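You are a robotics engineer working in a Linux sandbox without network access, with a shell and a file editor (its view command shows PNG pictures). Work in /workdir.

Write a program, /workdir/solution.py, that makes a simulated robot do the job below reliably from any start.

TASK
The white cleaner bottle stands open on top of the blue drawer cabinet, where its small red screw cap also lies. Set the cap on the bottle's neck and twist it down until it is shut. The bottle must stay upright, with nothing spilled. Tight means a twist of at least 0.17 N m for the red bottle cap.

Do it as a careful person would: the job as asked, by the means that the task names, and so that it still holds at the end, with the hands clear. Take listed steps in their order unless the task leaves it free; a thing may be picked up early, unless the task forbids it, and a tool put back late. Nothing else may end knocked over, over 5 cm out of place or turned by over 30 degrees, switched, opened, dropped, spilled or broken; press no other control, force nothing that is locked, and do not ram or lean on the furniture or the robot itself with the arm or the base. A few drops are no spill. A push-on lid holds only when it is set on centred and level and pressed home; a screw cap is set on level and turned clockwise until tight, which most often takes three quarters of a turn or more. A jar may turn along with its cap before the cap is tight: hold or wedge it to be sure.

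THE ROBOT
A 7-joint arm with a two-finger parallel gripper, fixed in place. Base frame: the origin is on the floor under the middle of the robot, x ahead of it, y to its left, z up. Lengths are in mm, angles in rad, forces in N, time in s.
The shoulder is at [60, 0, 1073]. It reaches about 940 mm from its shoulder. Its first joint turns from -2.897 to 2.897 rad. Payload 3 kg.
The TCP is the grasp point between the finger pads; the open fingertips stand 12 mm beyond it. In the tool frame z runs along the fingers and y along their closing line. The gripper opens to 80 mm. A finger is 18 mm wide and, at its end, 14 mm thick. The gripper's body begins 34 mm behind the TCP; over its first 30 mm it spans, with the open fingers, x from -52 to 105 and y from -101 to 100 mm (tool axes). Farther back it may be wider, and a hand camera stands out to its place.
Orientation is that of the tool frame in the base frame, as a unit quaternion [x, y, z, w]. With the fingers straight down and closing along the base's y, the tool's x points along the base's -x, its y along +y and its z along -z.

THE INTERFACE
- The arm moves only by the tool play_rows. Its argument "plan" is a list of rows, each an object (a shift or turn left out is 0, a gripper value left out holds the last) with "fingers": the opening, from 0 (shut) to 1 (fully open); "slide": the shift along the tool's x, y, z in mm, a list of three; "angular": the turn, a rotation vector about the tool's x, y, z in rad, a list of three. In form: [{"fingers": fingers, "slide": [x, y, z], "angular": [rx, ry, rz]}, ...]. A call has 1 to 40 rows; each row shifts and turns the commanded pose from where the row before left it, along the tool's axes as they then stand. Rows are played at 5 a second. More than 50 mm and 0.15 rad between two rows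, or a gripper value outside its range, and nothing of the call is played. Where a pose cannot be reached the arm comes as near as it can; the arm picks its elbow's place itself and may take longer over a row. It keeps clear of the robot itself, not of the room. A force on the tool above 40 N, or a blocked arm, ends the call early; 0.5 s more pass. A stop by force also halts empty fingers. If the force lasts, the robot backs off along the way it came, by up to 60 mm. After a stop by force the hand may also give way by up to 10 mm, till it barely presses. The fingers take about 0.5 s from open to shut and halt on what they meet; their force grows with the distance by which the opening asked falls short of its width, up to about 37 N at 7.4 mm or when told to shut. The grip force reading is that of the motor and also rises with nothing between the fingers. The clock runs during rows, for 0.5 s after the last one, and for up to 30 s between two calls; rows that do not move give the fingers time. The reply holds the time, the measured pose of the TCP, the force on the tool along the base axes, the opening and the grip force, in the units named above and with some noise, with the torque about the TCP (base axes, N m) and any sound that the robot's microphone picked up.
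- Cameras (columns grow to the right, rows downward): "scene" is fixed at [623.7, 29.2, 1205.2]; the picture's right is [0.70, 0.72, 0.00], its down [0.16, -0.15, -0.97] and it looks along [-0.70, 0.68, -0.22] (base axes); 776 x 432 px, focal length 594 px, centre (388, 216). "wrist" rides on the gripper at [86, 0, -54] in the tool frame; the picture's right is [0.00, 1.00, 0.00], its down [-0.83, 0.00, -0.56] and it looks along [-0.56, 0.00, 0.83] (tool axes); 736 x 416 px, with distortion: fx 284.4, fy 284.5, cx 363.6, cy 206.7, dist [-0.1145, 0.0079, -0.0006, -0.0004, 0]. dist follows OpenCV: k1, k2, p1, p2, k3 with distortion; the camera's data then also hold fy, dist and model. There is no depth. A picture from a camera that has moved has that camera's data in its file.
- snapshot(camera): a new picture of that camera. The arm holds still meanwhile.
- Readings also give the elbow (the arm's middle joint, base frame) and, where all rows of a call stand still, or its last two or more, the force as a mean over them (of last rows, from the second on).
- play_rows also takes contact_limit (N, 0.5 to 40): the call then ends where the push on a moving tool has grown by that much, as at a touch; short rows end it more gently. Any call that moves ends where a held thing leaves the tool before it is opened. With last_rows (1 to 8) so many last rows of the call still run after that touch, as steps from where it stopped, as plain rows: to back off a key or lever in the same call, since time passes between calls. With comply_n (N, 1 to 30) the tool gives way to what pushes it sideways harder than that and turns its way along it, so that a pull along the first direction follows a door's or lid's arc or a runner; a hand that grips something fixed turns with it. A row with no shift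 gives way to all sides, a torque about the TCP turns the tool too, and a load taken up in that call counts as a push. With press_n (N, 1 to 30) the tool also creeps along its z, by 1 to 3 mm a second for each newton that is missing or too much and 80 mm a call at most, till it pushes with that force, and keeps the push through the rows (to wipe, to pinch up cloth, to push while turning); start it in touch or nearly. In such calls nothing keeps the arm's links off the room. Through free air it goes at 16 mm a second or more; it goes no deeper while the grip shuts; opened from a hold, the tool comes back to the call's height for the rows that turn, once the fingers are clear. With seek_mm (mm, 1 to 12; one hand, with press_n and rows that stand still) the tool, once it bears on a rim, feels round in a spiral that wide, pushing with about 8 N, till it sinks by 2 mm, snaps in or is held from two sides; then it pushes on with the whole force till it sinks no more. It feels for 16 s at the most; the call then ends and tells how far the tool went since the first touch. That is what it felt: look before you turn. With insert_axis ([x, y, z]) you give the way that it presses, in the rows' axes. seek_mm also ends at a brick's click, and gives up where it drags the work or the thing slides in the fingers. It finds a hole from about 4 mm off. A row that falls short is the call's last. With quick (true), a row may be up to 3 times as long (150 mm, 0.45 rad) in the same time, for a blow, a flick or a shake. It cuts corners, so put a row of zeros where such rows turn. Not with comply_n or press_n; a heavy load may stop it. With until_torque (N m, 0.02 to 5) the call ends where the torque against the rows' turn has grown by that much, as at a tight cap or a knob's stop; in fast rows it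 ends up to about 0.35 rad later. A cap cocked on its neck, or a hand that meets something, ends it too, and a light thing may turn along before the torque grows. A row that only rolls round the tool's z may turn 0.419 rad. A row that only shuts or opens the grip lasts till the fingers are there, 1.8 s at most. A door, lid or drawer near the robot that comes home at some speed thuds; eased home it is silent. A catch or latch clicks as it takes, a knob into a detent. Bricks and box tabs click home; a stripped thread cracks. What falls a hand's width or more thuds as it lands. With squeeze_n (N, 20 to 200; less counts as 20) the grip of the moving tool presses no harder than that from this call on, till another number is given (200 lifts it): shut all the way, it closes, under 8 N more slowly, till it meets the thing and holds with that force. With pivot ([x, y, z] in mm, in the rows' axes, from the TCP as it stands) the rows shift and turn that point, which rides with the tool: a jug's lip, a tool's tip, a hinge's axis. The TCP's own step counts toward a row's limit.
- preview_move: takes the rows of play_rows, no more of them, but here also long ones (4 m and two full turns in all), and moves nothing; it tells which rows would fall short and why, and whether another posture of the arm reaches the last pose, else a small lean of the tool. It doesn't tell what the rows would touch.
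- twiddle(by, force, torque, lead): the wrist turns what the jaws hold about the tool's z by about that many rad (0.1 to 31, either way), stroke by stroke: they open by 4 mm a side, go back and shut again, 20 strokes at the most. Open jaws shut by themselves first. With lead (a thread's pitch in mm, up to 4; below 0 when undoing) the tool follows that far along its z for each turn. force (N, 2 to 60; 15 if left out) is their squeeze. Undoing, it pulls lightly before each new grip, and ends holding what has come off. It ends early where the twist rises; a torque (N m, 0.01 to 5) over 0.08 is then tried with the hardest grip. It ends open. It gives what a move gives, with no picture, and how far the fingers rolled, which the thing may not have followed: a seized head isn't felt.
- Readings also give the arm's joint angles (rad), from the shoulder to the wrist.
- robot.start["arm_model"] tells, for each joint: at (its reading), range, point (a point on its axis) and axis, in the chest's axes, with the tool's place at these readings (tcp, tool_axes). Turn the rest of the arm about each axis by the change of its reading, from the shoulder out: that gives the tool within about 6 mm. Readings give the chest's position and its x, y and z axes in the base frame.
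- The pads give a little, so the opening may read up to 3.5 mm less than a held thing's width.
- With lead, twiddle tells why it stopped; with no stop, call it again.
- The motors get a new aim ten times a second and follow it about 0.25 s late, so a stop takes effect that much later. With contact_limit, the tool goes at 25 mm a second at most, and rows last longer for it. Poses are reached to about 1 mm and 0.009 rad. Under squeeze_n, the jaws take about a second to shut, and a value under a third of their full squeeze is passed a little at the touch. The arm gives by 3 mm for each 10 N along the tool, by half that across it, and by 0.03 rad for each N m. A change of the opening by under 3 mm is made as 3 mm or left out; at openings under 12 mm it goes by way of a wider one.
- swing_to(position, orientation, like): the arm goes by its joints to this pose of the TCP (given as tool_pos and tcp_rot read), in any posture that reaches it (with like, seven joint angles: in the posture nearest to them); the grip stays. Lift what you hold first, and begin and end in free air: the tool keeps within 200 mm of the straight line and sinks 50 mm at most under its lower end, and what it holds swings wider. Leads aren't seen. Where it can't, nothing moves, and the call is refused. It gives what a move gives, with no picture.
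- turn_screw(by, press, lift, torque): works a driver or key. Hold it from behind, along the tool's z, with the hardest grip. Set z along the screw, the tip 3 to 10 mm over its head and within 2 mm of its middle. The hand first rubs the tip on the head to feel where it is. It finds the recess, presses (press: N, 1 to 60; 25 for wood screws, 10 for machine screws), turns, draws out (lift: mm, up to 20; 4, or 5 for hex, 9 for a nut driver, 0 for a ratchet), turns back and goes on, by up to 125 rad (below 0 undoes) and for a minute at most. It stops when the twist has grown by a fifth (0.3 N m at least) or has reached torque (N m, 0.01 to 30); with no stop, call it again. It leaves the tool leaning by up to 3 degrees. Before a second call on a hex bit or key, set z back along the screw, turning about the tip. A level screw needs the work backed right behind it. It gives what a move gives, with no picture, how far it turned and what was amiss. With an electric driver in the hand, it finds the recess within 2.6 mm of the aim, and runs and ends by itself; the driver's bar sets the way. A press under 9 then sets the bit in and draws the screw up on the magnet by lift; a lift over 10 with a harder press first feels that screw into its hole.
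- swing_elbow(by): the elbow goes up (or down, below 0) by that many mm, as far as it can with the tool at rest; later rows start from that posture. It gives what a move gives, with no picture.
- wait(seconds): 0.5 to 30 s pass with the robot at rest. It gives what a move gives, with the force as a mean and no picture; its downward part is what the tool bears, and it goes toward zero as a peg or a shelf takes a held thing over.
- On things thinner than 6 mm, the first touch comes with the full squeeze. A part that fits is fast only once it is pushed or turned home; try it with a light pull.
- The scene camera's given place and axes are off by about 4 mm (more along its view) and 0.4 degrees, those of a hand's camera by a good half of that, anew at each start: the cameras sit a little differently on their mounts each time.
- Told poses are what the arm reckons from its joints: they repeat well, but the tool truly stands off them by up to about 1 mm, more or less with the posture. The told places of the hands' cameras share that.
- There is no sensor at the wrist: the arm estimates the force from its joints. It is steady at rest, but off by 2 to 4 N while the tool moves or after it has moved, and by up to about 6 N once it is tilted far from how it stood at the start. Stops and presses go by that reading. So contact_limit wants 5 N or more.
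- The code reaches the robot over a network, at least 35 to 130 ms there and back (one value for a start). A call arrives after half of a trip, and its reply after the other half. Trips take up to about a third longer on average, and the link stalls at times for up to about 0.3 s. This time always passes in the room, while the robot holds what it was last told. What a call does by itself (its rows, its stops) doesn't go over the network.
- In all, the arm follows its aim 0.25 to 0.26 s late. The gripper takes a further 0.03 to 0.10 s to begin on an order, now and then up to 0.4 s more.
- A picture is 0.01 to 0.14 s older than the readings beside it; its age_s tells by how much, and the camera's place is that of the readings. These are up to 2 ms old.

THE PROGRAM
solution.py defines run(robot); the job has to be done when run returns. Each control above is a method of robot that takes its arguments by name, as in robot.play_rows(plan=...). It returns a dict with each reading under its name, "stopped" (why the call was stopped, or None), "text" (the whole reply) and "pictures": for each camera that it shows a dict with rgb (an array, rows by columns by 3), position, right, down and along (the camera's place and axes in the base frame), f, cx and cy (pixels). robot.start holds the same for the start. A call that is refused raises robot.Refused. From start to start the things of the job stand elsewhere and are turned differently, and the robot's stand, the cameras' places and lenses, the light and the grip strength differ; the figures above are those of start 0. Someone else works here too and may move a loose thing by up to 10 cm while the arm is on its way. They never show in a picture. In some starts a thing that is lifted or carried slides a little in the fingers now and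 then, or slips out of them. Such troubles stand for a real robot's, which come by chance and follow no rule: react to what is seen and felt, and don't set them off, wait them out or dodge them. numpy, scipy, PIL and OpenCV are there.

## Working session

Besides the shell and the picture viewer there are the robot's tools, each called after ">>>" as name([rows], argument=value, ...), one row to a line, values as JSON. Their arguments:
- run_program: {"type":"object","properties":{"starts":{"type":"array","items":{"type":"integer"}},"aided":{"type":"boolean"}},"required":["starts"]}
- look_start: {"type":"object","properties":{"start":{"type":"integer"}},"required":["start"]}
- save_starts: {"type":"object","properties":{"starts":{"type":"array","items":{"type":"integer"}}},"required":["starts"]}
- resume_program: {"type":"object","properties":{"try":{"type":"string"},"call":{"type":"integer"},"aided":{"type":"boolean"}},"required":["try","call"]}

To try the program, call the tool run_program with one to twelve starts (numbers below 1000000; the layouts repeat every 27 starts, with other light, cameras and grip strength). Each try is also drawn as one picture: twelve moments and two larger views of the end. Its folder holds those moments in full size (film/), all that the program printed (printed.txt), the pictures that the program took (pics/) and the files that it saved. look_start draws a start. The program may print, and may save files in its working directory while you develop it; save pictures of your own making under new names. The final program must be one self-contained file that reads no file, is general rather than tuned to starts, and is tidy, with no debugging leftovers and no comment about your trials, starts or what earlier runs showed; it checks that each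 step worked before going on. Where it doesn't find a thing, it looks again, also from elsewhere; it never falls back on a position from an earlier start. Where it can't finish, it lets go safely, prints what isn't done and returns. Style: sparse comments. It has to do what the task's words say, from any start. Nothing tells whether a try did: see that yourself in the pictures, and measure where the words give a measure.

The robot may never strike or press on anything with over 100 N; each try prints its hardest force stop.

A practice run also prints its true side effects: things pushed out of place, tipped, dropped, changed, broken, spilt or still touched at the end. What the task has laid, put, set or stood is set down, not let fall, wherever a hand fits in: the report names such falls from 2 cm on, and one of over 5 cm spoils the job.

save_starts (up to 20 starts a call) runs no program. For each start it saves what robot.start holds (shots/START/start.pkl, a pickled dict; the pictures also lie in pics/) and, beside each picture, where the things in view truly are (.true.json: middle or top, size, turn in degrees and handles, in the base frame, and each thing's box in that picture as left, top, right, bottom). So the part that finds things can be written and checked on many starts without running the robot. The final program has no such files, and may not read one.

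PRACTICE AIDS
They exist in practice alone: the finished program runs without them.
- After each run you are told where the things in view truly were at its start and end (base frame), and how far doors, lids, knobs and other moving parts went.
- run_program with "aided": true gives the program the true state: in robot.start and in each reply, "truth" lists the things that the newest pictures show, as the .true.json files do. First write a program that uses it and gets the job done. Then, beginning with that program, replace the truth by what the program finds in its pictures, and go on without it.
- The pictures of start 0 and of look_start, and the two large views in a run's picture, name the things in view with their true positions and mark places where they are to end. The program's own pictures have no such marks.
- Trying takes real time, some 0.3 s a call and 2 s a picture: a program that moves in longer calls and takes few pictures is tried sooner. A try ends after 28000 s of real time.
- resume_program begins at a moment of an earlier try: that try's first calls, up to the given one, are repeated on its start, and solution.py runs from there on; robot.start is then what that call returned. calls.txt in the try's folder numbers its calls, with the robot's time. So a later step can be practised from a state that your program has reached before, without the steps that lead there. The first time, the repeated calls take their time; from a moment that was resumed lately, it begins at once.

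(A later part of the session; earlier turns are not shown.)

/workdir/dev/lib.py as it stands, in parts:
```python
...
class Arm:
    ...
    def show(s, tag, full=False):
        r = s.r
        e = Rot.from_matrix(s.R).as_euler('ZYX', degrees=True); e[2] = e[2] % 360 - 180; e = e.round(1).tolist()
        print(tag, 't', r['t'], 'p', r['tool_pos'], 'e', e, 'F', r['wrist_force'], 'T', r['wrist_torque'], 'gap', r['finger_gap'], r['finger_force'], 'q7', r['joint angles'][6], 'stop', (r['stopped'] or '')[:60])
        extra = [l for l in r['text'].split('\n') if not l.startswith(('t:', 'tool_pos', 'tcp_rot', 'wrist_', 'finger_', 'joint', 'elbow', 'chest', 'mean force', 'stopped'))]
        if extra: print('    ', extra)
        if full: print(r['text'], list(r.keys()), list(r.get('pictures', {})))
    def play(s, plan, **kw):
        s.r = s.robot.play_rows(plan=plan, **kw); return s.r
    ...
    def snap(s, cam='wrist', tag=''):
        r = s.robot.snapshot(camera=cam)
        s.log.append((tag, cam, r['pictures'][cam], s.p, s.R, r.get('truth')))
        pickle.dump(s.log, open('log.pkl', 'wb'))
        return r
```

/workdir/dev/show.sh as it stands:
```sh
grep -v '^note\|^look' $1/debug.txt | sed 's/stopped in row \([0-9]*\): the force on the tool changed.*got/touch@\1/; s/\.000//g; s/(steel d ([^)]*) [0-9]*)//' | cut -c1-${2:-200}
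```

View /tmp/a.png

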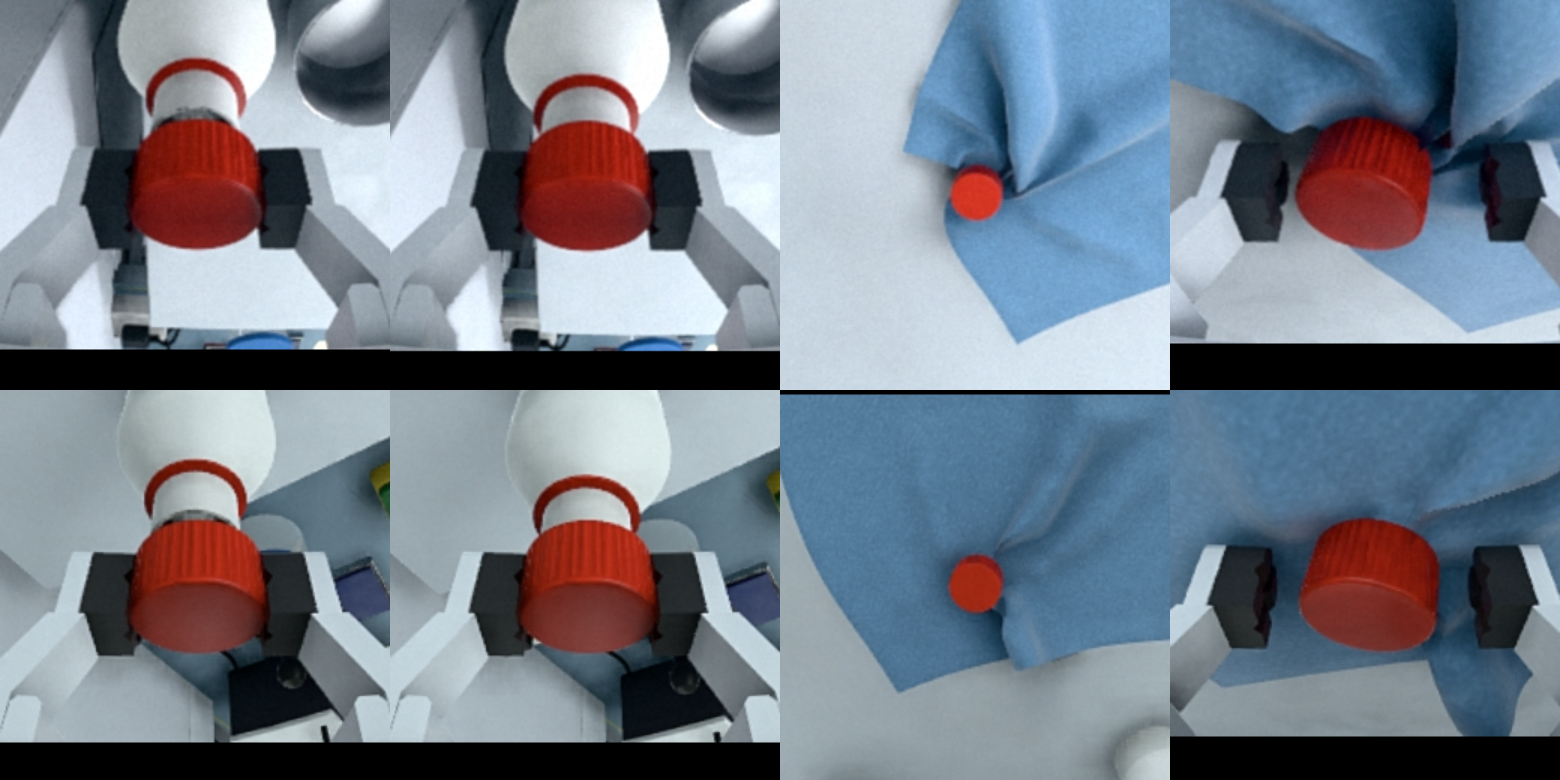

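```bash
cd /workdir && sh dev/show.sh runs/034_start320 200 | grep -v "^settle" | sed -n '/^turned 4.400/,/^gauge 0.41/p' | cut -c1-170 | head -64
```

```text
turned 4.400
twist 0.300 [-0.24, 0.33, 12.2] [-0.0, 0.0] (-0.600 -2.300 35.900) (0.170 0.050 0.170) 28.800 20.600 None
gauge 0.170 0.284 (0.200 -0.500 35.100)
TRUE rel 248 bottle 88 (319 704 874) 0 cap -108 (319 704 944) 0
turned 4.550
twist 0.150 [-0.2, 0.13, 12.0] [-0.002, 0.001] (1.300 0 34.900) (-0.180 -0.150 0.210) 28.800 20.800 None
gauge 0.140 0.149 (0.900 1.100 26.300)
TRUE rel 255 bottle 87 (319 704 874) 0 cap -116 (319 704 944) 0
press 35 [-0.219, 0.11, 6.499] [0.0, 0.004] (1.700 -0.800 31.200) (-0.170 0.060 0.090) 28.800 20.400 None
press 1.100 [-0.32, -0.157, 6.5] [0.0, -0.001] (1.800 0.800 28.500) (-0.230 0.100 0.130) 28.800 21 None
press 1.100 [-0.22, -0.357, 6.5] [0.0, -0.001] (1 2.200 25.500) (-0.160 0.070 0.130) 28.800 21 None
press 1.100 [-0.128, -0.149, 6.5] [0.002, -0.003] (0.900 0.800 22.300) (-0.110 0.110 0.070) 28.800 20.600 None
press 1.100 [-0.211, 0.019, 6.5] [-0.001, 0.003] (0.800 1.300 17.500) (0.040 0.070 -0.050) 28.800 21.100 None
press 1.100 [-0.219, -0.09, 6.499] [0.0, 0.004] (1.100 1.800 14.200) (0.100 0.040 -0.050) 28.800 21.600 None
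press 1.100 [-0.32, -0.773, 6.9] [0.0, 0.002] (1.600 3.700 11.400) (-0.010 0 -0.020) 28.800 21.100 None
press 1.100 [-0.228, -0.398, 6.899] [0.002, 0.006] (1 2.100 7.400) (-0.030 -0.070 -0.010) 28.800 21 None
press 1.100 [-0.136, -0.474, 6.9] [0.003, 0.002] (0.400 1.100 4.900) (-0.040 0.020 -0.110) 28.800 21.300 None
press 1.100 [-0.028, -0.582, 6.9] [0.002, 0.003] (0.500 1.100 2.200) (-0.040 0.030 -0.110) 28.800 20.800 None
TRUE rel 256 bottle 88 (319 703 874) 0 cap -116 (319 703 944) 0
PIC 213.100 ([319.8, 703.2, 975.6] 5.514 -0.002) -1.272 ((cleaner (336 703 874) 0) (red bot (336 703 944) 0) )
inspect 0.898 ([17.68, 0.66, 0.0] 0.200) (12.008 0.089)
PIC 217.400 ([337.4, 703.7, 977.0] 5.488 -0.001) -1.262 ((cleaner (336 703 874) 0) (red bot (336 703 944) 0) )
inspect 0.465 ([-0.083, -0.438, 0.0] 0.284) (12.309 0.152)
press 35 [0.4, 0.47, 12.6] [-0.004, 0.001] (0 -0.300 4.200) (0.120 0.020 0.090) 29.100 20.600 None
press 35 [0.1, 0.47, 12.6] [-0.004, 0.001] (0.300 -1.700 6.900) (0.100 -0.020 0.050) 29.100 20.800 None
press 35 [0.0, 0.0, 12.5] [-0.003, -0.003] (0.400 -1 9.500) (0.080 -0.010 0) 29.100 20.900 None
press 35 [0.17, 0.13, 12.5] [0.001, -0.008] (0.200 -2.100 14.600) (0.060 0.020 -0.030) 29.100 20.500 None
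press 35 [0.34, 0.5, 12.5] [0.006, -0.003] (0.700 -1.300 15.600) (0.110 0.070 -0.030) 29.100 21.200 None
press 35 [-0.11, 0.48, 12.4] [-0.002, 0.0] (0.300 -2.600 20.100) (0.050 0.280 0.030) 29.100 21.500 None
press 35 [-0.3, 0.01, 12.3] [-0.004, -0.005] (0.400 -3.300 22.600) (0.150 0.280 0.030) 29.100 20.900 None
press 35 [-0.15, 0.24, 12.1] [0.005, 0.006] (-0.200 -3.400 25.400) (0.030 0.150 0.050) 29.100 21.200 None
press 35 [-0.0, 0.26, 11.9] [-0.003, 0.003] (-1 -4 27.400) (0.040 0.160 0.020) 29.100 21 None
press 35 [0.08, -0.09, 11.7] [0.0, -0.005] (-2.400 -4.400 30.300) (-0.050 0.240 0.010) 28.800 21.300 None
press 35 [0.17, 0.4, 11.7] [0.001, -0.003] (-3.100 -4 34) (0 0.270 0.080) 28.800 21 None
turned 4.700
twist 0.150 [-0.16, 1.46, 11.6] [-0.003, -0.007] (-1.100 -0.800 32.400) (-0.010 0.180 0.390) 28.800 21.200 None
gauge 0.410 1.456 (-1.600 0.500 32.200)
```

```bash
cd /workdir && awk '$0 ~ /20[0-9]\.[0-9]|21[0-7]\.[0-9]/' runs/034_start320/calls.txt | cut -c1-220 | tail -14; cat dev/lib.py | head -60
```

```text
114 200.8 s play_rows
115 202.2 s play_rows
116 203.6 s play_rows
117 205.0 s play_rows
118 206.2 s play_rows
119 206.3 s snapshot
120 210.1 s play_rows
121 213.1 s play_rows
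122 213.2 s snapshot
123 215.0 s play_rows
124 216.0 s play_rows
125 217.4 s play_rows
126 217.5 s snapshot
import numpy as np, cv2, pickle
from scipy.spatial.transform import Rotation as Rot

def down(yaw, tilt=0.0):
    x = np.array([np.cos(yaw), np.sin(yaw), 0]); z = np.array([0, 0, -1.0])
    return np.column_stack([x, np.cross(z, x), z]) @ Rot.from_rotvec([0, tilt, 0]).as_matrix()

class Arm:
    def __init__(s, robot):
        s.robot = robot; s.r = robot.start; s.n = 0; s.log = []
    @property
    def p(s): return np.array(s.r['tool_pos'], float)
    @property
    def R(s): return Rot.from_quat(s.r['tcp_rot']).as_matrix()
    def show(s, tag, full=False):
        r = s.r
        e = Rot.from_matrix(s.R).as_euler('ZYX', degrees=True); e[2] = e[2] % 360 - 180; e = e.round(1).tolist()
        print(tag, 't', r['t'], 'p', r['tool_pos'], 'e', e, 'F', r['wrist_force'], 'T', r['wrist_torque'], 'gap', r['finger_gap'], r['finger_force'], 'q7', r['joint angles'][6], 'stop', (r['stopped'] or '')[:60])
        extra = [l for l in r['text'].split('\n') if not l.startswith(('t:', 'tool_pos', 'tcp_rot', 'wrist_', 'finger_', 'joint', 'elbow', 'chest', 'mean force', 'stopped'))]
        if extra: print('    ', extra)
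        if full: print(r['text'], list(r.keys()), list(r.get('pictures', {})))
    def play(s, plan, **kw):
        s.r = s.robot.play_rows(plan=plan, **kw); return s.r
    def rows(s, p, R, step=40, turn=0.13, fingers=None):
        p0, R0 = s.p, s.R
        rv = Rot.from_matrix(R0.T @ R).as_rotvec(); d = np.asarray(p) - p0
        n = int(max(1, np.ceil(np.linalg.norm(d) / step), np.ceil(np.linalg.norm(rv) / turn)))
        out = []
        for i in range(n):
            Ri = R0 @ Rot.from_rotvec(rv * i / n).as_matrix()
            row = {'slide': (Ri.T @ d / n).tolist(), 'angular': (rv / n).tolist()}
            if fingers is not None: row['fingers'] = fingers
            out.append(row)
        return out
    def go(s, p, R, step=40, turn=0.13, fingers=None, **kw):
        rows = s.rows(p, R, step, turn, fingers)
        for i in range(0, len(rows), 40): s.play(rows[i:i + 40], **kw)
        return s.r
    def snap(s, cam='wrist', tag=''):
        r = s.robot.snapshot(camera=cam)
        s.log.append((tag, cam, r['pictures'][cam], s.p, s.R, r.get('truth')))
        pickle.dump(s.log, open('log.pkl', 'wb'))
        return r
```

```bash
cd /workdir && cat dev/lib.py > solution.py && cat >> solution.py <<'EOF'

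def run(robot):
    a = Arm(robot)
    a.play([{}])
    def tr(tag):
        r = a.snap()
        a.show(tag)
        print('     ', [(t['name'][:7], t['centre'], t['tilt'], t['yaw']) for t in r['truth'] if t['name'] in ('cleaner bottle', 'red bottle cap')])
    tr('start')
    for opening in (0.3, 0.34, 0.38, 0.42, 0.6):
        a.play([{"fingers": opening}, {}, {}]); tr(opening)
    for i in range(4):
        a.play([{"slide": [0, 0, -7]}]); tr('up')
EOF
```

```text
(no output)
```

>>> resume_program(try="runs/034_start320", call=119, aided=true)

```text
start 320: the program ran to its end; ended at 219 s after 20 calls; force stops 0; side effects: none; picture: runs/035_start320/film.png
truly, at the start (base frame, mm): cleaner bottle middle [317.0, 702.0, 874.0], turned 91.0 degrees; sponge middle [-40.0, 580.0, 736.0]
truly, at the end (base frame, mm): cleaner bottle middle [335.0, 703.0, 874.0], turned 88.0 degrees; red bottle cap middle [335.0, 703.0, 944.0], turned -116.0 degrees; steel dish middle [320.0, 856.0, 825.0], turned 0.0 degrees; blue wiping cloth middle [342.0, 482.0, 801.0], its own corners [[216.0, 360.0, 801.0], [455.0, 355.0, 802.0], [462.0, 597.0, 801.0], [223.0, 601.0, 801.0]], 100% lying open; top cabinet drawer middle [340.0, 474.0, 670.0], slid to 0.0 (shut 0.0, open 420.0); tub lid middle [-40.0, 750.0, 776.0], turned 0.0 degrees; parts tub middle [-40.0, 750.0, 749.0], turned 0.0 degrees; sponge middle [-40.0, 580.0, 736.0]
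truly, parts that move: top cabinet drawer slides from 0 (shut) to 420 (open) mm: 0 at the start, 0 to 0 on the way, 0 at the end
start t 207.1 p [319.9, 701.7, 943.3] e [-86.8, -0.9, -0.1] F [0.4, 0.9, 2.3] T [-0.01, 0.02, -0.11] gap 28.8 21.0 q7 -0.572 stop 
      [('cleaner', [319.0, 703.0, 874.0], 0, 88.0), ('red bot', [319.0, 703.0, 944.0], 0, -116.0)]
0.3 t 208.4 p [320.0, 701.7, 943.3] e [-86.8, -0.9, -0.1] F [0.3, 0.9, 2.5] T [-0.01, 0.02, -0.1] gap 28.8 21.3 q7 -0.572 stop 
      [('cleaner', [319.0, 703.0, 874.0], 0, 88.0), ('red bot', [319.0, 703.0, 944.0], 0, -116.0)]
0.34 t 209.8 p [320.3, 701.5, 943.4] e [-87.3, -0.8, -0.2] F [-0.1, -0.6, 1.8] T [0.16, -0.04, -0.13] gap 28.8 6.4 q7 -0.565 stop 
      [('cleaner', [319.0, 703.0, 874.0], 0, 87.0), ('red bot', [320.0, 703.0, 944.0], 0, -117.0)]
0.38 t 211.7 p [320.8, 701.3, 943.6] e [-87.2, -0.6, -0.0] F [0.3, -0.7, 1.7] T [0.12, -0.08, -0.14] gap 30.7 0.0 q7 -0.567 stop 
      [('cleaner', [320.0, 703.0, 874.0], 1, 87.0), ('red bot', [321.0, 703.0, 944.0], 1, -117.0)]
0.42 t 213.0 p [320.7, 701.4, 943.5] e [-87.2, -0.7, 0.1] F [0.6, -0.7, 1.9] T [0.09, -0.04, -0.14] gap 33.8 0.0 q7 -0.567 stop 
      [('cleaner', [321.0, 703.0, 874.0], 1, 87.0), ('red bot', [322.0, 703.0, 944.0], 1, -117.0)]
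0.6 t 214.6 p [320.7, 701.4, 943.4] e [-87.2, -0.7, 0.2] F [0.5, -0.9, 1.8] T [0.11, -0.07, -0.14] gap 47.7 0.1 q7 -0.565 stop 
      [('cleaner', [324.0, 703.0, 875.0], 4, 87.0), ('red bot', [329.0, 703.0, 945.0], 4, -116.0)]
up t 215.5 p [321.0, 701.3, 948.6] e [-87.2, -0.7, 0.1] F [-0.1, -0.4, 0.0] T [0.04, -0.13, -0.1] gap 47.7 0.0 q7 -0.565 stop 
      [('cleaner', [332.0, 703.0, 875.0], 2, 88.0), ('red bot', [329.0, 703.0, 944.0], 2, -116.0)]
up t 216.4 p [320.6, 701.2, 955.9] e [-87.2, -0.7, 0.1] F [1.6, -1.0, 0.6] T [0.03, 0.17, -0.13] gap 47.7 0.1 q7 -0.562 stop 
      [('cleaner', [332.0, 703.0, 875.0], 2, 88.0), ('red bot', [329.0, 703.0, 944.0], 2, -116.0)]
up t 217.3 p [320.4, 700.9, 963.6] e [-87.2, -0.7, 0.1] F [0.6, 0.6, 0.3] T [-0.04, 0.01, -0.08] gap 47.7 0.0 q7 -0.56 stop 
      [('cleaner', [332.0, 703.0, 875.0], 2, 88.0), ('red bot', [329.0, 703.0, 944.0], 2, -116.0)]
up t 218.2 p [320.2, 701.5, 969.8] e [-87.2, -0.7, 0.1] F [-0.8, -0.2, 0.4] T [0.02, -0.09, 0.07] gap 47.7 0.0 q7 -0.557 stop 
      [('cleaner', [335.0, 703.0, 874.0], 0, 88.0), ('red bot', [335.0, 703.0, 944.0], 0, -116.0)]
```

```bash
cd /workdir && cat dev/lib.py > solution.py && cat >> solution.py <<'EOF'

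def run(robot):
    a = Arm(robot)
    a.play([{}])
    def tr(tag):
        r = a.snap()
        a.show(tag)
        print('     ', [(t['name'][:7], t['centre'], t['tilt'], t['yaw']) for t in r['truth'] if t['name'] in ('cleaner bottle', 'red bottle cap')])
    tr('start')
    for opening in (0.34, 0.38, 0.43):
        a.play([{"fingers": opening}, {}, {}]); tr(opening)
    for i in range(5):
        a.play([{"slide": [0, 0, -3]}] * 2); tr('up')
    a.play([{"fingers": 0.6}, {}, {}]); tr(0.6)
EOF
```

```text
(no output)
```

>>> resume_program(try="runs/034_start320", call=119, aided=true)

```text
start 320: the program ran to its end; ended at 219 s after 20 calls; force stops 0; side effects: none; picture: runs/036_start320/film.png
truly, at the start (base frame, mm): cleaner bottle middle [317.0, 702.0, 874.0], turned 91.0 degrees; sponge middle [-40.0, 580.0, 736.0]
truly, at the end (base frame, mm): cleaner bottle middle [329.0, 704.0, 874.0], turned 87.0 degrees; red bottle cap middle [329.0, 704.0, 944.0], turned -116.0 degrees; steel dish middle [320.0, 856.0, 825.0], turned 0.0 degrees; blue wiping cloth middle [342.0, 482.0, 801.0], its own corners [[216.0, 360.0, 801.0], [455.0, 355.0, 802.0], [462.0, 597.0, 801.0], [223.0, 601.0, 801.0]], 100% lying open; top cabinet drawer middle [340.0, 474.0, 670.0], slid to 0.0 (shut 0.0, open 420.0); tub lid middle [-40.0, 750.0, 776.0], turned 0.0 degrees; parts tub middle [-40.0, 750.0, 749.0], turned 0.0 degrees; sponge middle [-40.0, 580.0, 736.0]
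truly, parts that move: top cabinet drawer slides from 0 (shut) to 420 (open) mm: 0 at the start, 0 to 0 on the way, 0 at the end
start t 207.1 p [319.8, 701.7, 943.6] e [-86.8, -0.9, -0.1] F [0.4, 0.9, 2.3] T [-0.01, 0.02, -0.11] gap 28.8 20.9 q7 -0.572 stop 
      [('cleaner', [319.0, 703.0, 874.0], 0, 88.0), ('red bot', [319.0, 703.0, 944.0], 0, -116.0)]
0.34 t 208.4 p [320.2, 701.5, 943.7] e [-87.2, -0.8, -0.2] F [0.0, 0.5, 2.5] T [0.01, 0.03, -0.14] gap 28.8 6.5 q7 -0.565 stop 
      [('cleaner', [319.0, 703.0, 874.0], 0, 87.0), ('red bot', [320.0, 703.0, 944.0], 0, -116.0)]
0.38 t 210.3 p [320.5, 701.3, 943.6] e [-87.2, -0.6, -0.0] F [0.2, 0.2, 2.5] T [-0.06, 0.01, -0.09] gap 30.7 0.0 q7 -0.567 stop 
      [('cleaner', [320.0, 703.0, 874.0], 1, 87.0), ('red bot', [321.0, 703.0, 944.0], 1, -116.0)]
0.43 t 211.6 p [320.4, 701.3, 943.6] e [-87.2, -0.7, 0.1] F [0.1, -0.1, 2.5] T [-0.05, 0.0, -0.09] gap 34.7 0.1 q7 -0.567 stop 
      [('cleaner', [321.0, 703.0, 874.0], 2, 87.0), ('red bot', [323.0, 703.0, 944.0], 2, -116.0)]
up t 212.7 p [320.3, 701.0, 946.6] e [-87.2, -0.8, -0.0] F [0.8, -0.5, -1.0] T [0.05, 0.22, -0.08] gap 34.7 0.0 q7 -0.565 stop 
      [('cleaner', [323.0, 703.0, 877.0], 0, 87.0), ('red bot', [323.0, 703.0, 947.0], 0, -116.0)]
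up t 214.0 p [320.6, 701.2, 954.9] e [-87.2, -0.6, -0.0] F [0.4, 0.4, -0.3] T [-0.06, 0.07, -0.07] gap 35.0 0.1 q7 -0.564 stop 
      [('cleaner', [326.0, 704.0, 875.0], 3, 87.0), ('red bot', [323.0, 704.0, 944.0], 3, -116.0)]
up t 215.1 p [320.7, 701.9, 960.5] e [-87.2, -0.6, -0.0] F [0.8, -0.1, -0.4] T [0.02, 0.04, -0.13] gap 35.0 0.1 q7 -0.56 stop 
      [('cleaner', [326.0, 705.0, 875.0], 2, 87.0), ('red bot', [323.0, 705.0, 944.0], 2, -116.0)]
up t 216.2 p [320.2, 701.7, 966.6] e [-87.2, -0.6, -0.0] F [1.1, -0.7, 0.8] T [0.05, 0.06, -0.15] gap 34.7 0.0 q7 -0.559 stop 
      [('cleaner', [329.0, 704.0, 874.0], 0, 87.0), ('red bot', [329.0, 704.0, 944.0], 0, -116.0)]
up t 217.3 p [320.2, 701.5, 972.4] e [-87.2, -0.6, -0.0] F [0.2, 0.1, -0.3] T [0.01, 0.01, -0.08] gap 34.7 0.0 q7 -0.557 stop 
      [('cleaner', [329.0, 704.0, 874.0], 0, 87.0), ('red bot', [329.0, 704.0, 944.0], 0, -116.0)]
0.6 t 218.8 p [320.2, 701.6, 972.3] e [-87.2, -0.6, -0.0] F [0.3, 0.0, -0.3] T [0.02, 0.02, -0.08] gap 47.7 0.1 q7 -0.557 stop 
      [('cleaner', [329.0, 704.0, 874.0], 0, 87.0), ('red bot', [329.0, 704.0, 944.0], 0, -116.0)]
```

```bash
cd /workdir && ls dev && wc -l dev/p_*.py && cat dev/build.sh && cat dev/final.py
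```

```text
build.sh
cam.py
crops.py
data.py
e1.py
e10.py
e2.py
e3.py
e4.py
e5.py
e6.py
e7.py
e8.py
e9.py
final.py
lib.py
moved.py
off.py
p_arm.py
p_dbg.py
p_fit.py
p_flip.py
p_head.py
p_job.py
p_job_v1.py
p_job_v2.py
p_job_v3.py
p_neck.py
p_vis.py
s1.png
s2.png
s3.png
sheet.py
show.sh
sum.py
t1.py
t2.py
t3.py
t4.py
t5.py
t6.py
t_dish.py
t_dish2.py
t_l2.py
t_l3.py
t_loose.py
t_ring.py
t_tilt.py
top.py
v.png
vis.py
   105 dev/p_arm.py
    38 dev/p_dbg.py
   139 dev/p_fit.py
    28 dev/p_flip.py
    69 dev/p_head.py
   624 dev/p_job.py
   476 dev/p_job_v1.py
   577 dev/p_job_v2.py
   606 dev/p_job_v3.py
    11 dev/p_neck.py
   179 dev/p_vis.py
  2852 total
cd /workdir; cat dev/p_head.py dev/p_vis.py dev/p_fit.py dev/p_arm.py dev/p_job.py dev/p_dbg.py > solution.py; python -m pyflakes solution.py 2>/dev/null; python -m py_compile solution.py
import re
s=''.join(open(f'/workdir/dev/p_{n}.py').read() for n in ('head','vis','fit','arm','job'))
s=''.join(l for l in s.splitlines(True) if not re.search(r'\bdebug(_truth)?\(',l))
open('/workdir/solution.py','w').write(s)
```

```bash
cd /workdir && cat dev/p_head.py dev/p_vis.py
```

```text
"""Sets the red screw cap on the cleaner bottle and twists it tight. Lengths in mm, base frame."""
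import collections
import itertools

import cv2
import numpy as np
from scipy import ndimage
from scipy.optimize import least_squares
from scipy.spatial.transform import Rotation

UP = np.array([0.0, 0.0, 1.0])
SIDEWAYS = 50 * np.eye(3)[:2]
SHOULDER = np.array([60.0, 0.0, 1073.0])
MAST = np.array([-150.0, 170.0])

TOP = 800.0
CABINET = np.array([516.0, 616.0])
HOUSING = np.array([143.0, 363.0])  # its corner from the cabinet's middle; it runs left and back

# (radius, height) of the round things, and the level of their middles
CAP, CAP_LEVEL = (15.0, 16.0), TOP + 8
RING, RING_LEVEL = (14.8, 2.0), TOP + 131
BOTTLE = (28.0, 148.0)
DISH = (46.0, 50.0)
CLOTH = 2.5

# Heights of the cap's middle over the ring, and of the TCP over the cap's middle
ON_RIM, SEATED, SHUT, GRIP = 24.7, 15.2, 12.5, 6.0
TRAVEL = TOP + 200
OPEN = 0.6

WRISTS = np.arange(-3.2, 1.55, 0.1)
TILTS = np.radians([0, -8, 8, -14, 14, -20, 20, -25, 28, 36])
TILT_RANGE = np.radians([-28, 50])
STROKE = 1.9
FREE_TURN = 3.6
LIGHT_PRESS, PRESS = 14.0, 35.0
TIGHT = 0.18


def unit(vector):
    return vector / np.linalg.norm(vector, axis=-1, keepdims=True)


def turn(vector):
    return Rotation.from_rotvec(vector).as_matrix()


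def bearing(angle):
    return np.array([np.cos(angle), np.sin(angle), 0.0])


def block(xs, ys, zs, spacing=9.0):
    """Points on the surface of a box."""
    axes = [np.linspace(low, high, int((high - low) / spacing) + 2) for low, high in (xs, ys, zs)]
    points = np.array(list(itertools.product(*axes)))
    return points[((points == points.min(0)) | (points == points.max(0))).any(1)]


def circle(centre, axis, radius, count=72):
    u = unit(np.cross(axis, np.eye(3)[np.argmin(abs(axis))]))
    angles = np.linspace(0, 2 * np.pi, count, endpoint=False)[:, None]
    return centre + radius * (np.cos(angles) * u + np.sin(angles) * np.cross(axis, u))


def fingers(gap):
    """Outline points of the two fingers in the tool frame."""
    one = np.vstack([block((-10, 10), (0, 15), (-10, 12)), block((-11, 11), (8, 32), (-34, -26))]) + [0, gap / 2, 0]
    return one, one * [1, -1, 1]


class View:
    """A white-balanced picture. `mount` corrects the told camera pose: a shift and a turn in its axes."""

    def __init__(self, picture, mount):
        self.mount = mount
        self.focal = np.array([picture["f"], picture.get("fy", picture["f"])], float)
        self.middle = np.array([picture["cx"], picture["cy"]], float)
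        self.dist = np.asarray(picture.get("dist", np.zeros(5)), float)
        self.told_place = np.asarray(picture["position"], float)
        axes = np.column_stack([picture["right"], picture["down"], picture["along"]])
        self.told_axes = Rotation.from_matrix(axes).as_matrix()
        rgb = np.array(picture["rgb"], np.float32)
        pixels = rgb[::4, ::4].reshape(-1, 3)
        rgb *= 200.0 / np.median(pixels[pixels.min(1) >= np.percentile(pixels.min(1), 65)], 0)
        self.light = np.log(rgb.max(2) + 10)
        self.red = rgb[..., 0] - rgb[..., 1:].mean(2) - np.maximum(rgb[..., 1] - rgb[..., 2], 0)
        self.blue = rgb[..., 2] - rgb[..., 0]
        self.hidden = np.zeros(self.red.shape, np.uint8)

    def pose(self, mount=None):
        mount = self.mount if mount is None else mount
        return self.told_place + self.told_axes @ mount[:3], self.told_axes @ turn(mount[3:])

    def warp(self, xy):
        k1, k2, p1, p2, k3 = self.dist
        x, y = xy[..., 0], xy[..., 1]
        r2 = x * x + y * y
        gain = 1 + r2 * (k1 + r2 * (k2 + r2 * k3))
        return np.stack([x * gain + 2 * p1 * x * y + p2 * (r2 + 2 * x * x),
                         y * gain + p1 * (r2 + 2 * y * y) + 2 * p2 * x * y], -1)

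    def project(self, points):
        place, axes = self.pose()
        local = (points - place) @ axes
        xy = local[..., :2] / np.maximum(local[..., 2:], 1e-3)
        return self.middle + self.focal * self.warp(xy / np.maximum(np.linalg.norm(xy, axis=-1, keepdims=True) / 2, 1))

    def rays(self, pixels):
        seen = (pixels - self.middle) / self.focal
        xy = seen.copy()
        for _ in range(25):
            xy = np.clip(xy + seen - self.warp(xy), -2, 2)
        return np.concatenate([xy, np.ones_like(xy[..., :1])], -1)

    def mask(self, points, border):
        """The part of the picture that a convex thing covers."""
        hull = cv2.convexHull(self.project(points).round().astype(np.int32))
        covered = cv2.fillConvexPoly(np.zeros_like(self.hidden), hull, 1)
        return cv2.polylines(covered, [hull], True, 1, 2 * border)

    def sample(self, image, pixels):
        """Values at the pixels; NaN outside the picture and behind the fingers."""
        image = np.where(self.hidden, np.nan, image)
        return ndimage.map_coordinates(image, [pixels[..., 1], pixels[..., 0]], order=1, cval=np.nan)


def grid(middle, angle, size, step, level):
    u, v = np.meshgrid(*[np.arange(-side / 2, side / 2 + 0.1, step) for side in size])
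    return np.stack([u, v, np.zeros_like(u)], -1) @ turn(angle * UP).T + [middle[0], middle[1], level]


def mean_seen(layers):
    layers = np.array(layers)
    return np.nansum(layers, 0) / np.maximum(np.isfinite(layers).sum(0), 1)


class Cabinet:
    """The cabinet's top, fitted as a bright rectangle round `inside`; the cloth marks its front."""

    def __init__(self, views, inside):
        step = 4.0
        points = grid(inside, 0.0, (1500, 1500), step, TOP)
        slopes = mean_seen([np.gradient(ndimage.gaussian_filter(view.sample(view.light, view.project(points)), 1.0))
                            for view in views]).astype(np.float32)
        slopes /= np.maximum(np.hypot(*slopes), 0.012)
        count = len(points)
        half_u, half_v = (CABINET / 2 / step).round().astype(int)
        centre = count // 2
        window = np.s_[centre - half_v:centre + half_v, centre - half_u:centre + half_u]
        self.score = -np.inf
        for degrees in range(180):
            matrix = cv2.getRotationMatrix2D((centre, centre), degrees, 1.0)
            along_y, along_x = (cv2.warpAffine(slope, matrix, (count, count)) for slope in slopes)
            cos, sin = matrix[0, :2]
            along_u, along_v = cos * along_x + sin * along_y, cos * along_y - sin * along_x
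            sides = cv2.blur(along_u * abs(along_u), (3, 2 * half_v))
            ends = cv2.blur(along_v * abs(along_v), (2 * half_u, 3))
            score = (np.roll(sides, half_u, 1) - np.roll(sides, -half_u, 1)
                     + np.roll(ends, half_v, 0) - np.roll(ends, -half_v, 0))[window] / 4
            if score.max() > self.score:
                row, column = np.unravel_index(score.argmax(), score.shape)
                self.score, self.angle = score.max(), np.radians(degrees)
                self.middle = points[centre, centre] + turn(self.angle * UP) @ [column - half_u, row - half_v, 0] * step
        top = grid(self.middle, self.angle, CABINET - 40, 8.0, TOP)
        cloth = mean_seen([view.sample(view.blue, view.project(top)) > 40 for view in views])
        if cloth[len(top) // 2:].sum() > cloth[:len(top) // 2].sum():
            self.angle += np.pi
        self.axes = turn(self.angle * UP)
        self.cloth = top[cloth > 0.5]

    def cloth_share(self, point):
        return min((np.linalg.norm((self.cloth - point)[:, :2], axis=1) < 32).sum() / 44, 1)

    def local(self, points):
        return ((points - self.middle) @ self.axes)[..., :2]

    def housing_distance(self, points):
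        outside = (self.local(points) - HOUSING) * [1, -1]
        return np.linalg.norm(np.maximum(outside, 0), axis=-1) + np.minimum(outside.max(-1), 0)

    def holds(self, points, margin=0.0):
        return (abs(self.local(points)) <= CABINET / 2 - margin).all(-1)

    def within(self, point, margin):
        """The nearest point that keeps a margin from the edges."""
        local = self.local(point)
        return point + self.axes[:, :2] @ (np.clip(local, margin - CABINET / 2, CABINET / 2 - margin) - local)

    def spot(self, views, images, level, bands, step, margin):
        """Where on a level a round pattern of (inner, outer, weight) bands fits best, and how well."""
        points = grid(self.middle, self.angle, CABINET + 60, step, level)
        reach = int(bands[-1][1] / step) + 1
        radius = np.hypot(*np.mgrid[-reach:reach + 1, -reach:reach + 1]) * step
        scores = []
        for view, image in zip(views, images):
            layer = view.sample(image, view.project(points)).astype(np.float32)
            seen, values = np.isfinite(layer).astype(np.float32), np.nan_to_num(layer)
            scores.append(np.zeros_like(values))
            for inner, outer, weight in bands:
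                kernel = ((radius >= inner) & (radius <= outer)).astype(np.float32)
                share, total = (cv2.filter2D(part, -1, kernel / kernel.sum()) for part in (seen, values))
                scores[-1] += np.where(share > 0.5, weight * total / np.maximum(share, 0.5), np.nan)
        score = np.where(self.holds(points, margin), mean_seen(scores), 0)
        return points.reshape(-1, 3)[score.argmax()], score.max()

    def spot_cap(self, views, level=CAP_LEVEL):
        images = [np.clip(view.red, 0, 80) for view in views]
        return self.spot(views, images, level, [(0, 14, 1), (26, 34, -1)], 2.0, -5)

    def spot_ring(self, views, cap):
        images = [np.clip(view.red, 0, 50) for view in views]
        if cap is not None:
            images = [np.where(view.mask(rims(cap, UP, CAP), 5), np.nan, image) for view, image in zip(views, images)]
        return self.spot(views, images, RING_LEVEL, [(0, 7, -1), (11, 17, 1), (22, 28, -1)], 2.0, 0)

    def spot_dish(self, views):
        """Seeks a dark disc on the top, then again round that place, as its rim may stand over the edge."""
        area = grid(self.middle, self.angle, CABINET - 10, 20.0, TOP).reshape(-1, 3)
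        levels = [np.nanpercentile(np.append(view.sample(view.light, view.project(area)), 0), 60) for view in views]
        shades = [np.clip(level - view.light, 0.1, 0.5) for level, view in zip(levels, views)]
        for _ in range(2):
            images = [np.where(view.mask(area, 0), shade, np.nan) for view, shade in zip(views, shades)]
            centre, score = self.spot(views, images, TOP + DISH[1], [(0, 44, 1), (50, 62, -1)], 4.0, 30)
            area = circle(centre, UP, 115)
        return centre, score


def rims(centre, axis, size):
    return np.vstack([circle(centre + side * size[1] / 2 * axis, axis, size[0]) for side in (-1, 1)])


def cap_guesses(view):
    """Red patches that could be the cap lying on the cabinet, each with a measure of doubt."""
    red = cv2.GaussianBlur(view.red, (0, 0), 0.7)
    labels, _ = ndimage.label(red > 14, np.ones((3, 3)))
    for index, box in enumerate(ndimage.find_objects(labels), 1):
        patch = np.where(labels[box] == index, red[box], 0)
        pixels = np.argwhere(patch > max(14, 0.3 * patch.max()))[:, ::-1] + [box[1].start, box[0].start]
        if len(pixels) < 8 or patch.max() < 45:
            continue
        ray = view.told_axes @ view.rays(pixels.mean(0))
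        centre = view.told_place + ray * (CAP_LEVEL - view.told_place[2]) / min(ray[2], -1e-3)
        if np.linalg.norm((centre - SHOULDER)[:2]) < 950:
            expected = cv2.contourArea(outline(view, centre, UP, CAP)[0].astype(np.float32))
            solid = len(pixels) / (cv2.contourArea(cv2.convexHull(pixels.astype(np.float32))) + 1)
            wrong_size = abs(np.log(len(pixels) / (1.15 * expected + 1)))
            yield wrong_size + 2 * max(0.95 - solid, 0) + (patch.max() < 80), centre
```

```bash
cd /workdir && cat dev/p_fit.py dev/p_arm.py
```

```text
def outline(view, centre, axis, size, count=72):
    """Pixels along a cylinder's outline, their outward normals, and how far each faces its foot."""
    hull = cv2.convexHull(view.project(rims(centre, axis, size)).astype(np.float32))[:, 0].astype(float)
    hull = np.vstack([hull, hull[:1]])
    length = np.r_[0, np.cumsum(np.linalg.norm(np.diff(hull, axis=0), axis=1))]
    at = np.linspace(0, length[-1], count, endpoint=False)
    points = np.column_stack([np.interp(at, length, hull[:, i]) for i in (0, 1)])
    along = np.roll(points, -1, 0) - np.roll(points, 1, 0) + 1e-9
    normals = unit(np.column_stack([along[:, 1], -along[:, 0]]))
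    normals *= 1 if np.sum(normals * (points - points.mean(0))) > 0 else -1
    return points, normals, normals @ unit(view.project(centre - axis) - view.project(centre) + 1e-9)


def best_shift(view, points, normals, reach):
    """The shift that lays an outline on the border of a red patch."""
    shifts = np.mgrid[-reach:reach + 1, -reach:reach + 1].reshape(2, -1).T
    inner, outer = (view.sample(np.clip(view.red, 0, 60), points + side * normals + shifts[:, None])
                    for side in (-1.5, 1.5))
    return shifts[np.nansum(inner - outer, 1).argmax()]


def red_edges(view, points, normals, reach):
    """Normals, in camera axes, of the planes that touch a red patch near the given outline."""
    steps = np.arange(-reach - 2, reach + 2.01, 0.25)
    profile = view.sample(view.red, points[:, None] + steps[:, None] * normals[:, None])
    fall = -4 * ndimage.gaussian_filter1d(np.nan_to_num(profile), 3.0, axis=1, order=1)
    fall[:, :8] = fall[:, -8:] = 0
    peak, strength = fall.argmax(1), fall.max(1)
    weight = np.clip(fall - strength[:, None] / 2, 0, None) * (abs(np.arange(len(steps)) - peak[:, None]) <= 8)
    found = points + normals * ((weight * steps).sum(1) / (weight.sum(1) + 1e-9))[:, None]
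    good = (strength > 4) & np.isfinite(profile).all(1) & (abs(steps[peak]) < reach)
    found, normals = found[good], normals[good]
    planes = unit(np.cross(view.rays(found + normals[:, ::-1] * [-1, 1]), view.rays(found)))
    return planes * np.sign(np.sum(planes * view.rays(found + 3 * normals), 1))[:, None]


def misfit(view, planes, centre, axis, size, border=None, mount=None):
    """How far a cylinder sticks out beyond each plane, less the even border that blur adds."""
    place, axes = view.pose(mount)
    normals = planes @ axes.T
    lean = np.minimum(abs(normals @ axis), 1)
    offsets = normals @ (centre - place) + size[0] * np.sqrt(1 - lean ** 2) + size[1] / 2 * lean
    return offsets - (offsets.mean() if border is None else border)


Fit = collections.namedtuple("Fit", "centre axis planes border error")


def trace(view, centre, axis, size, shifts, turns=(), reach=12, facing=(-1.1, 1.1), border=None, limit=1.0):
    """Fits a red cylinder's outline, or returns None. `shifts` and `turns` are its likely departures."""
    shifts, turns = np.reshape(shifts, (-1, 3)), np.reshape(turns, (-1, 3))

    def model(values):
        return centre + values[:len(shifts)] @ shifts, turn(values[len(shifts):] @ turns) @ axis

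    values, inset = np.zeros(len(shifts) + len(turns)), 0.0
    pixel = np.linalg.norm(centre - view.told_place) / view.focal[0]
    for width in (5.0, 3.0, 2.5):
        points, normals, faces = outline(view, *model(values), size)
        used = (faces > facing[0]) & (faces < facing[1])
        points, normals = points[used] - inset * normals[used], normals[used]
        planes = red_edges(view, points + best_shift(view, points, normals, reach), normals, width)
        if len(planes) < max(0.22 * len(points), 8):
            return None
        values = least_squares(lambda v: np.r_[misfit(view, planes, *model(v), size, border), 0.4 * v],
                               values, loss="soft_l1", f_scale=0.2).x
        offsets = misfit(view, planes, *model(values), size, 0.0) / pixel
        reach, inset = 0, offsets.mean()
    error = np.percentile(abs(offsets - inset), 75) + max(abs(inset) - 1.5 - 0.7 / pixel, 0)
    return Fit(*model(values), planes, inset * pixel, error) if error < limit else None


def trace_ring(view, centre, reach=12):
    return trace(view, centre, UP, RING, SIDEWAYS, reach=reach, facing=(-0.15, 1.1))


def trace_cap(view, centre, axis):
    """Fits the cap as it stands, or lies on its side and may lean a little."""
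    fit = trace(view, centre, axis, CAP, SIDEWAYS, [] if axis[2] else [UP, 0.3 * np.cross(UP, axis)])
    if not fit or len(fit.planes) < 40 or abs(fit.axis[2] - axis[2]) > 0.45:
        return None
    return fit if axis[2] else fit._replace(axis=unit(fit.axis * [1, 1, 0]))


def resting_level(axis):
    return TOP + CAP[0] * np.linalg.norm(axis[:2]) + CAP[1] / 2 * abs(axis[2])


def trace_loose_cap(view, guess, hint):
    """Fits the cap however it lies; of its two ends, the one towards `hint` is taken as its top."""
    fits = [trace_cap(view, np.r_[guess[:2], CAP_LEVEL], UP)]
    if not fits[0] or fits[0].error > 0.3 or len(fits[0].planes) < 60:
        fits += [trace_cap(view, np.r_[guess[:2], TOP + CAP[0]], bearing(angle)) for angle in np.arange(0, np.pi, 0.4)]
    fit = min(filter(None, fits), default=None,
              key=lambda fit: fit.error + abs(fit.border) / 2 - len(fit.planes) / 72 + 0.15 * (not fit.axis[2]))
    return fit and fit._replace(axis=-fit.axis if fit.axis @ hint < -0.5 else fit.axis)


def top_end(view, centre, axis):
    """The cap's axis, pointing to its closed end; the open end looks dark inside a bright rim."""
    sight = view.told_place - centre
    near = axis * np.sign(axis @ sight)
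    pixels = view.project(np.array([circle(centre + CAP[1] / 2 * near, near, radius) for radius in (8.0, 13.8)]))
    red, light = view.sample(view.red, pixels), view.sample(view.light, pixels)
    seen = np.isfinite(red).all(0)
    debug("hollow", view.focal[0] * CAP[0] * (near @ sight) / (sight @ sight), near, seen.mean(), np.median(red[0] / red[1]), np.median(light[0] - light[1]))
    if seen.mean() < 0.4 or view.focal[0] * CAP[0] * (near @ sight) / (sight @ sight) < 8:
        return axis
    darker = (red[0] < 0.92 * red[1]) & (light[0] < light[1])
    return -near if darker[seen].mean() > 0.5 else near


class Thing:
    """The cap or the bottle's ring in one resting place, with the outlines seen of it there."""

    def __init__(self, size, level, centre, axis):
        self.size, self.level, self.centre, self.axis = size, level, centre, axis
        self.sightings = []


def adjust(mount, things):
    """Refines the hand camera's mount and the places of the things from all their outlines."""
    def residuals(values):
        parts = [values[:3] / 2.5, values[3:6] / 0.005]
        for thing, centre in zip(things, values[6:].reshape(-1, 3)):
            parts.append([centre[2] - thing.level])
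            for view, fit in thing.sightings:
                noise = 0.0015 * np.linalg.norm(thing.centre - view.told_place)
                offsets = misfit(view, fit.planes, centre, fit.axis, thing.size, mount=values[:6])
                parts.append(np.arcsinh(offsets / noise) * np.sqrt(8 / len(offsets)))
        return np.concatenate(parts)

    values = least_squares(residuals, np.concatenate([mount] + [thing.centre for thing in things]),
                           x_scale="jac", max_nfev=25).x
    mount[:] = values[:6]
    for thing, centre in zip(things, values[6:].reshape(-1, 3)):
        thing.centre = centre


def azimuth(point):
    """Bearing from the shoulder, with the cut on the side away from the mast."""
    angle = np.arctan2(point[1] - SHOULDER[1], point[0] - SHOULDER[0])
    return (angle + np.pi / 2) % (2 * np.pi) - np.pi / 2


def yaw_for(point, wrist):
    """Yaw that puts the last joint near `wrist`; at 0 the camera is on the robot's side."""
    return azimuth(point) + np.pi - wrist


def attitude(yaw, tilt=0.0):
    """Fingers down, closing line level; a positive tilt raises the camera."""
    return turn(yaw * UP) @ np.diag([1.0, -1.0, -1.0]) @ turn([0.0, tilt, 0.0])


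def at_level(pose, level):
    return np.r_[pose[0][:2], level], pose[1], pose[2]


class Arm:
    """Poses are (place, yaw, tilt); the yaw is unwrapped, so it also tells the way round."""

    def __init__(self, robot):
        self.robot = robot
        self.state = robot.start

    @property
    def place(self):
        return np.array(self.state["tool_pos"], float)

    @property
    def axes(self):
        return Rotation.from_quat(self.state["tcp_rot"]).as_matrix()

    @property
    def pose(self):
        axes = self.axes
        yaw = np.arctan2(axes[0, 1], -axes[1, 1])
        near = yaw_for(self.place, self.state["joint angles"][6])
        return self.place, near + (yaw - near + np.pi) % (2 * np.pi) - np.pi, np.arcsin(axes[2, 0])

    @property
    def load(self):
        return self.state["wrist_force"][2]

    @property
    def holding(self):
        return 24 < self.state["finger_gap"] < 34

    def rows(self, poses, step=35.0, swing=0.13):
        rows, last, axes = [], self.pose, self.axes
        for pose in poses:
            shift = pose[0] - last[0]
            angle = np.hypot(pose[1] - last[1], pose[2] - last[2])
            count = int(max(np.linalg.norm(shift) / step, angle / swing)) + 1
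            for part in np.arange(1, count + 1) / count:
                after = attitude(last[1] + part * (pose[1] - last[1]), last[2] + part * (pose[2] - last[2]))
                rows.append({"slide": (shift / count @ axes).tolist(),
                             "angular": Rotation.from_matrix(axes.T @ after).as_rotvec().tolist()})
                axes = after
            last = pose
        return rows

    def play(self, rows, **options):
        """Returns whether all rows ran in full."""
        for first in range(0, len(rows), 40):
            self.state = self.robot.play_rows(plan=rows[first:first + 40], **options)
            if self.state["stopped"] or "out of reach" in self.state["text"]:
                return False
        return True

    def move(self, *poses, step=35.0, **options):
        return self.play(self.rows(poses, step) + [{}], **options)

    def settle(self, pose):
        """Corrects the place, always arriving from above so that the joints' play stays the same."""
        for _ in range(5):
            self.move(at_level(pose, pose[0][2] + 4), pose, step=3.0)
            debug("settle", self.place - pose[0], self.pose[1] - pose[1], self.pose[2] - pose[2], self.axes[2, 1])
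            if np.linalg.norm((pose[0] - self.place)[:2]) < 0.35:
                break

    def grip(self, opening, **options):
        self.play([{"fingers": opening}, {}], **options)

    def ease_open(self):
        """Lets the grip fade before the fingers part, as a sudden release kicks what they held."""
        self.play([row for opening in (0.3, 0.34, 0.38, 0.42, OPEN) for row in ({"fingers": opening}, {}, {})])

    def wait(self, seconds):
        self.state = self.robot.wait(seconds=seconds)

    def can_reach(self, *poses):
        return "would fall short" not in self.robot.preview_move(plan=self.rows(poses, 200.0, 0.8))

    def leave_mast(self):
        """If the forearm lies behind the robot's mast, takes the hand round the mast's inner side."""
        elbow, wrist = np.array(self.robot.start["arm_model"]["point"])[3:5, :2]
        along, offset = unit(wrist - elbow), MAST - elbow
        if along @ offset > 0 and along[0] * offset[1] - along[1] * offset[0] < 55:
            self.move(*[(np.r_[MAST, 1190] + 190 * bearing(angle), 3.7, 0.0)
                        for angle in np.radians(np.arange(135, 391, 22.5))])
```

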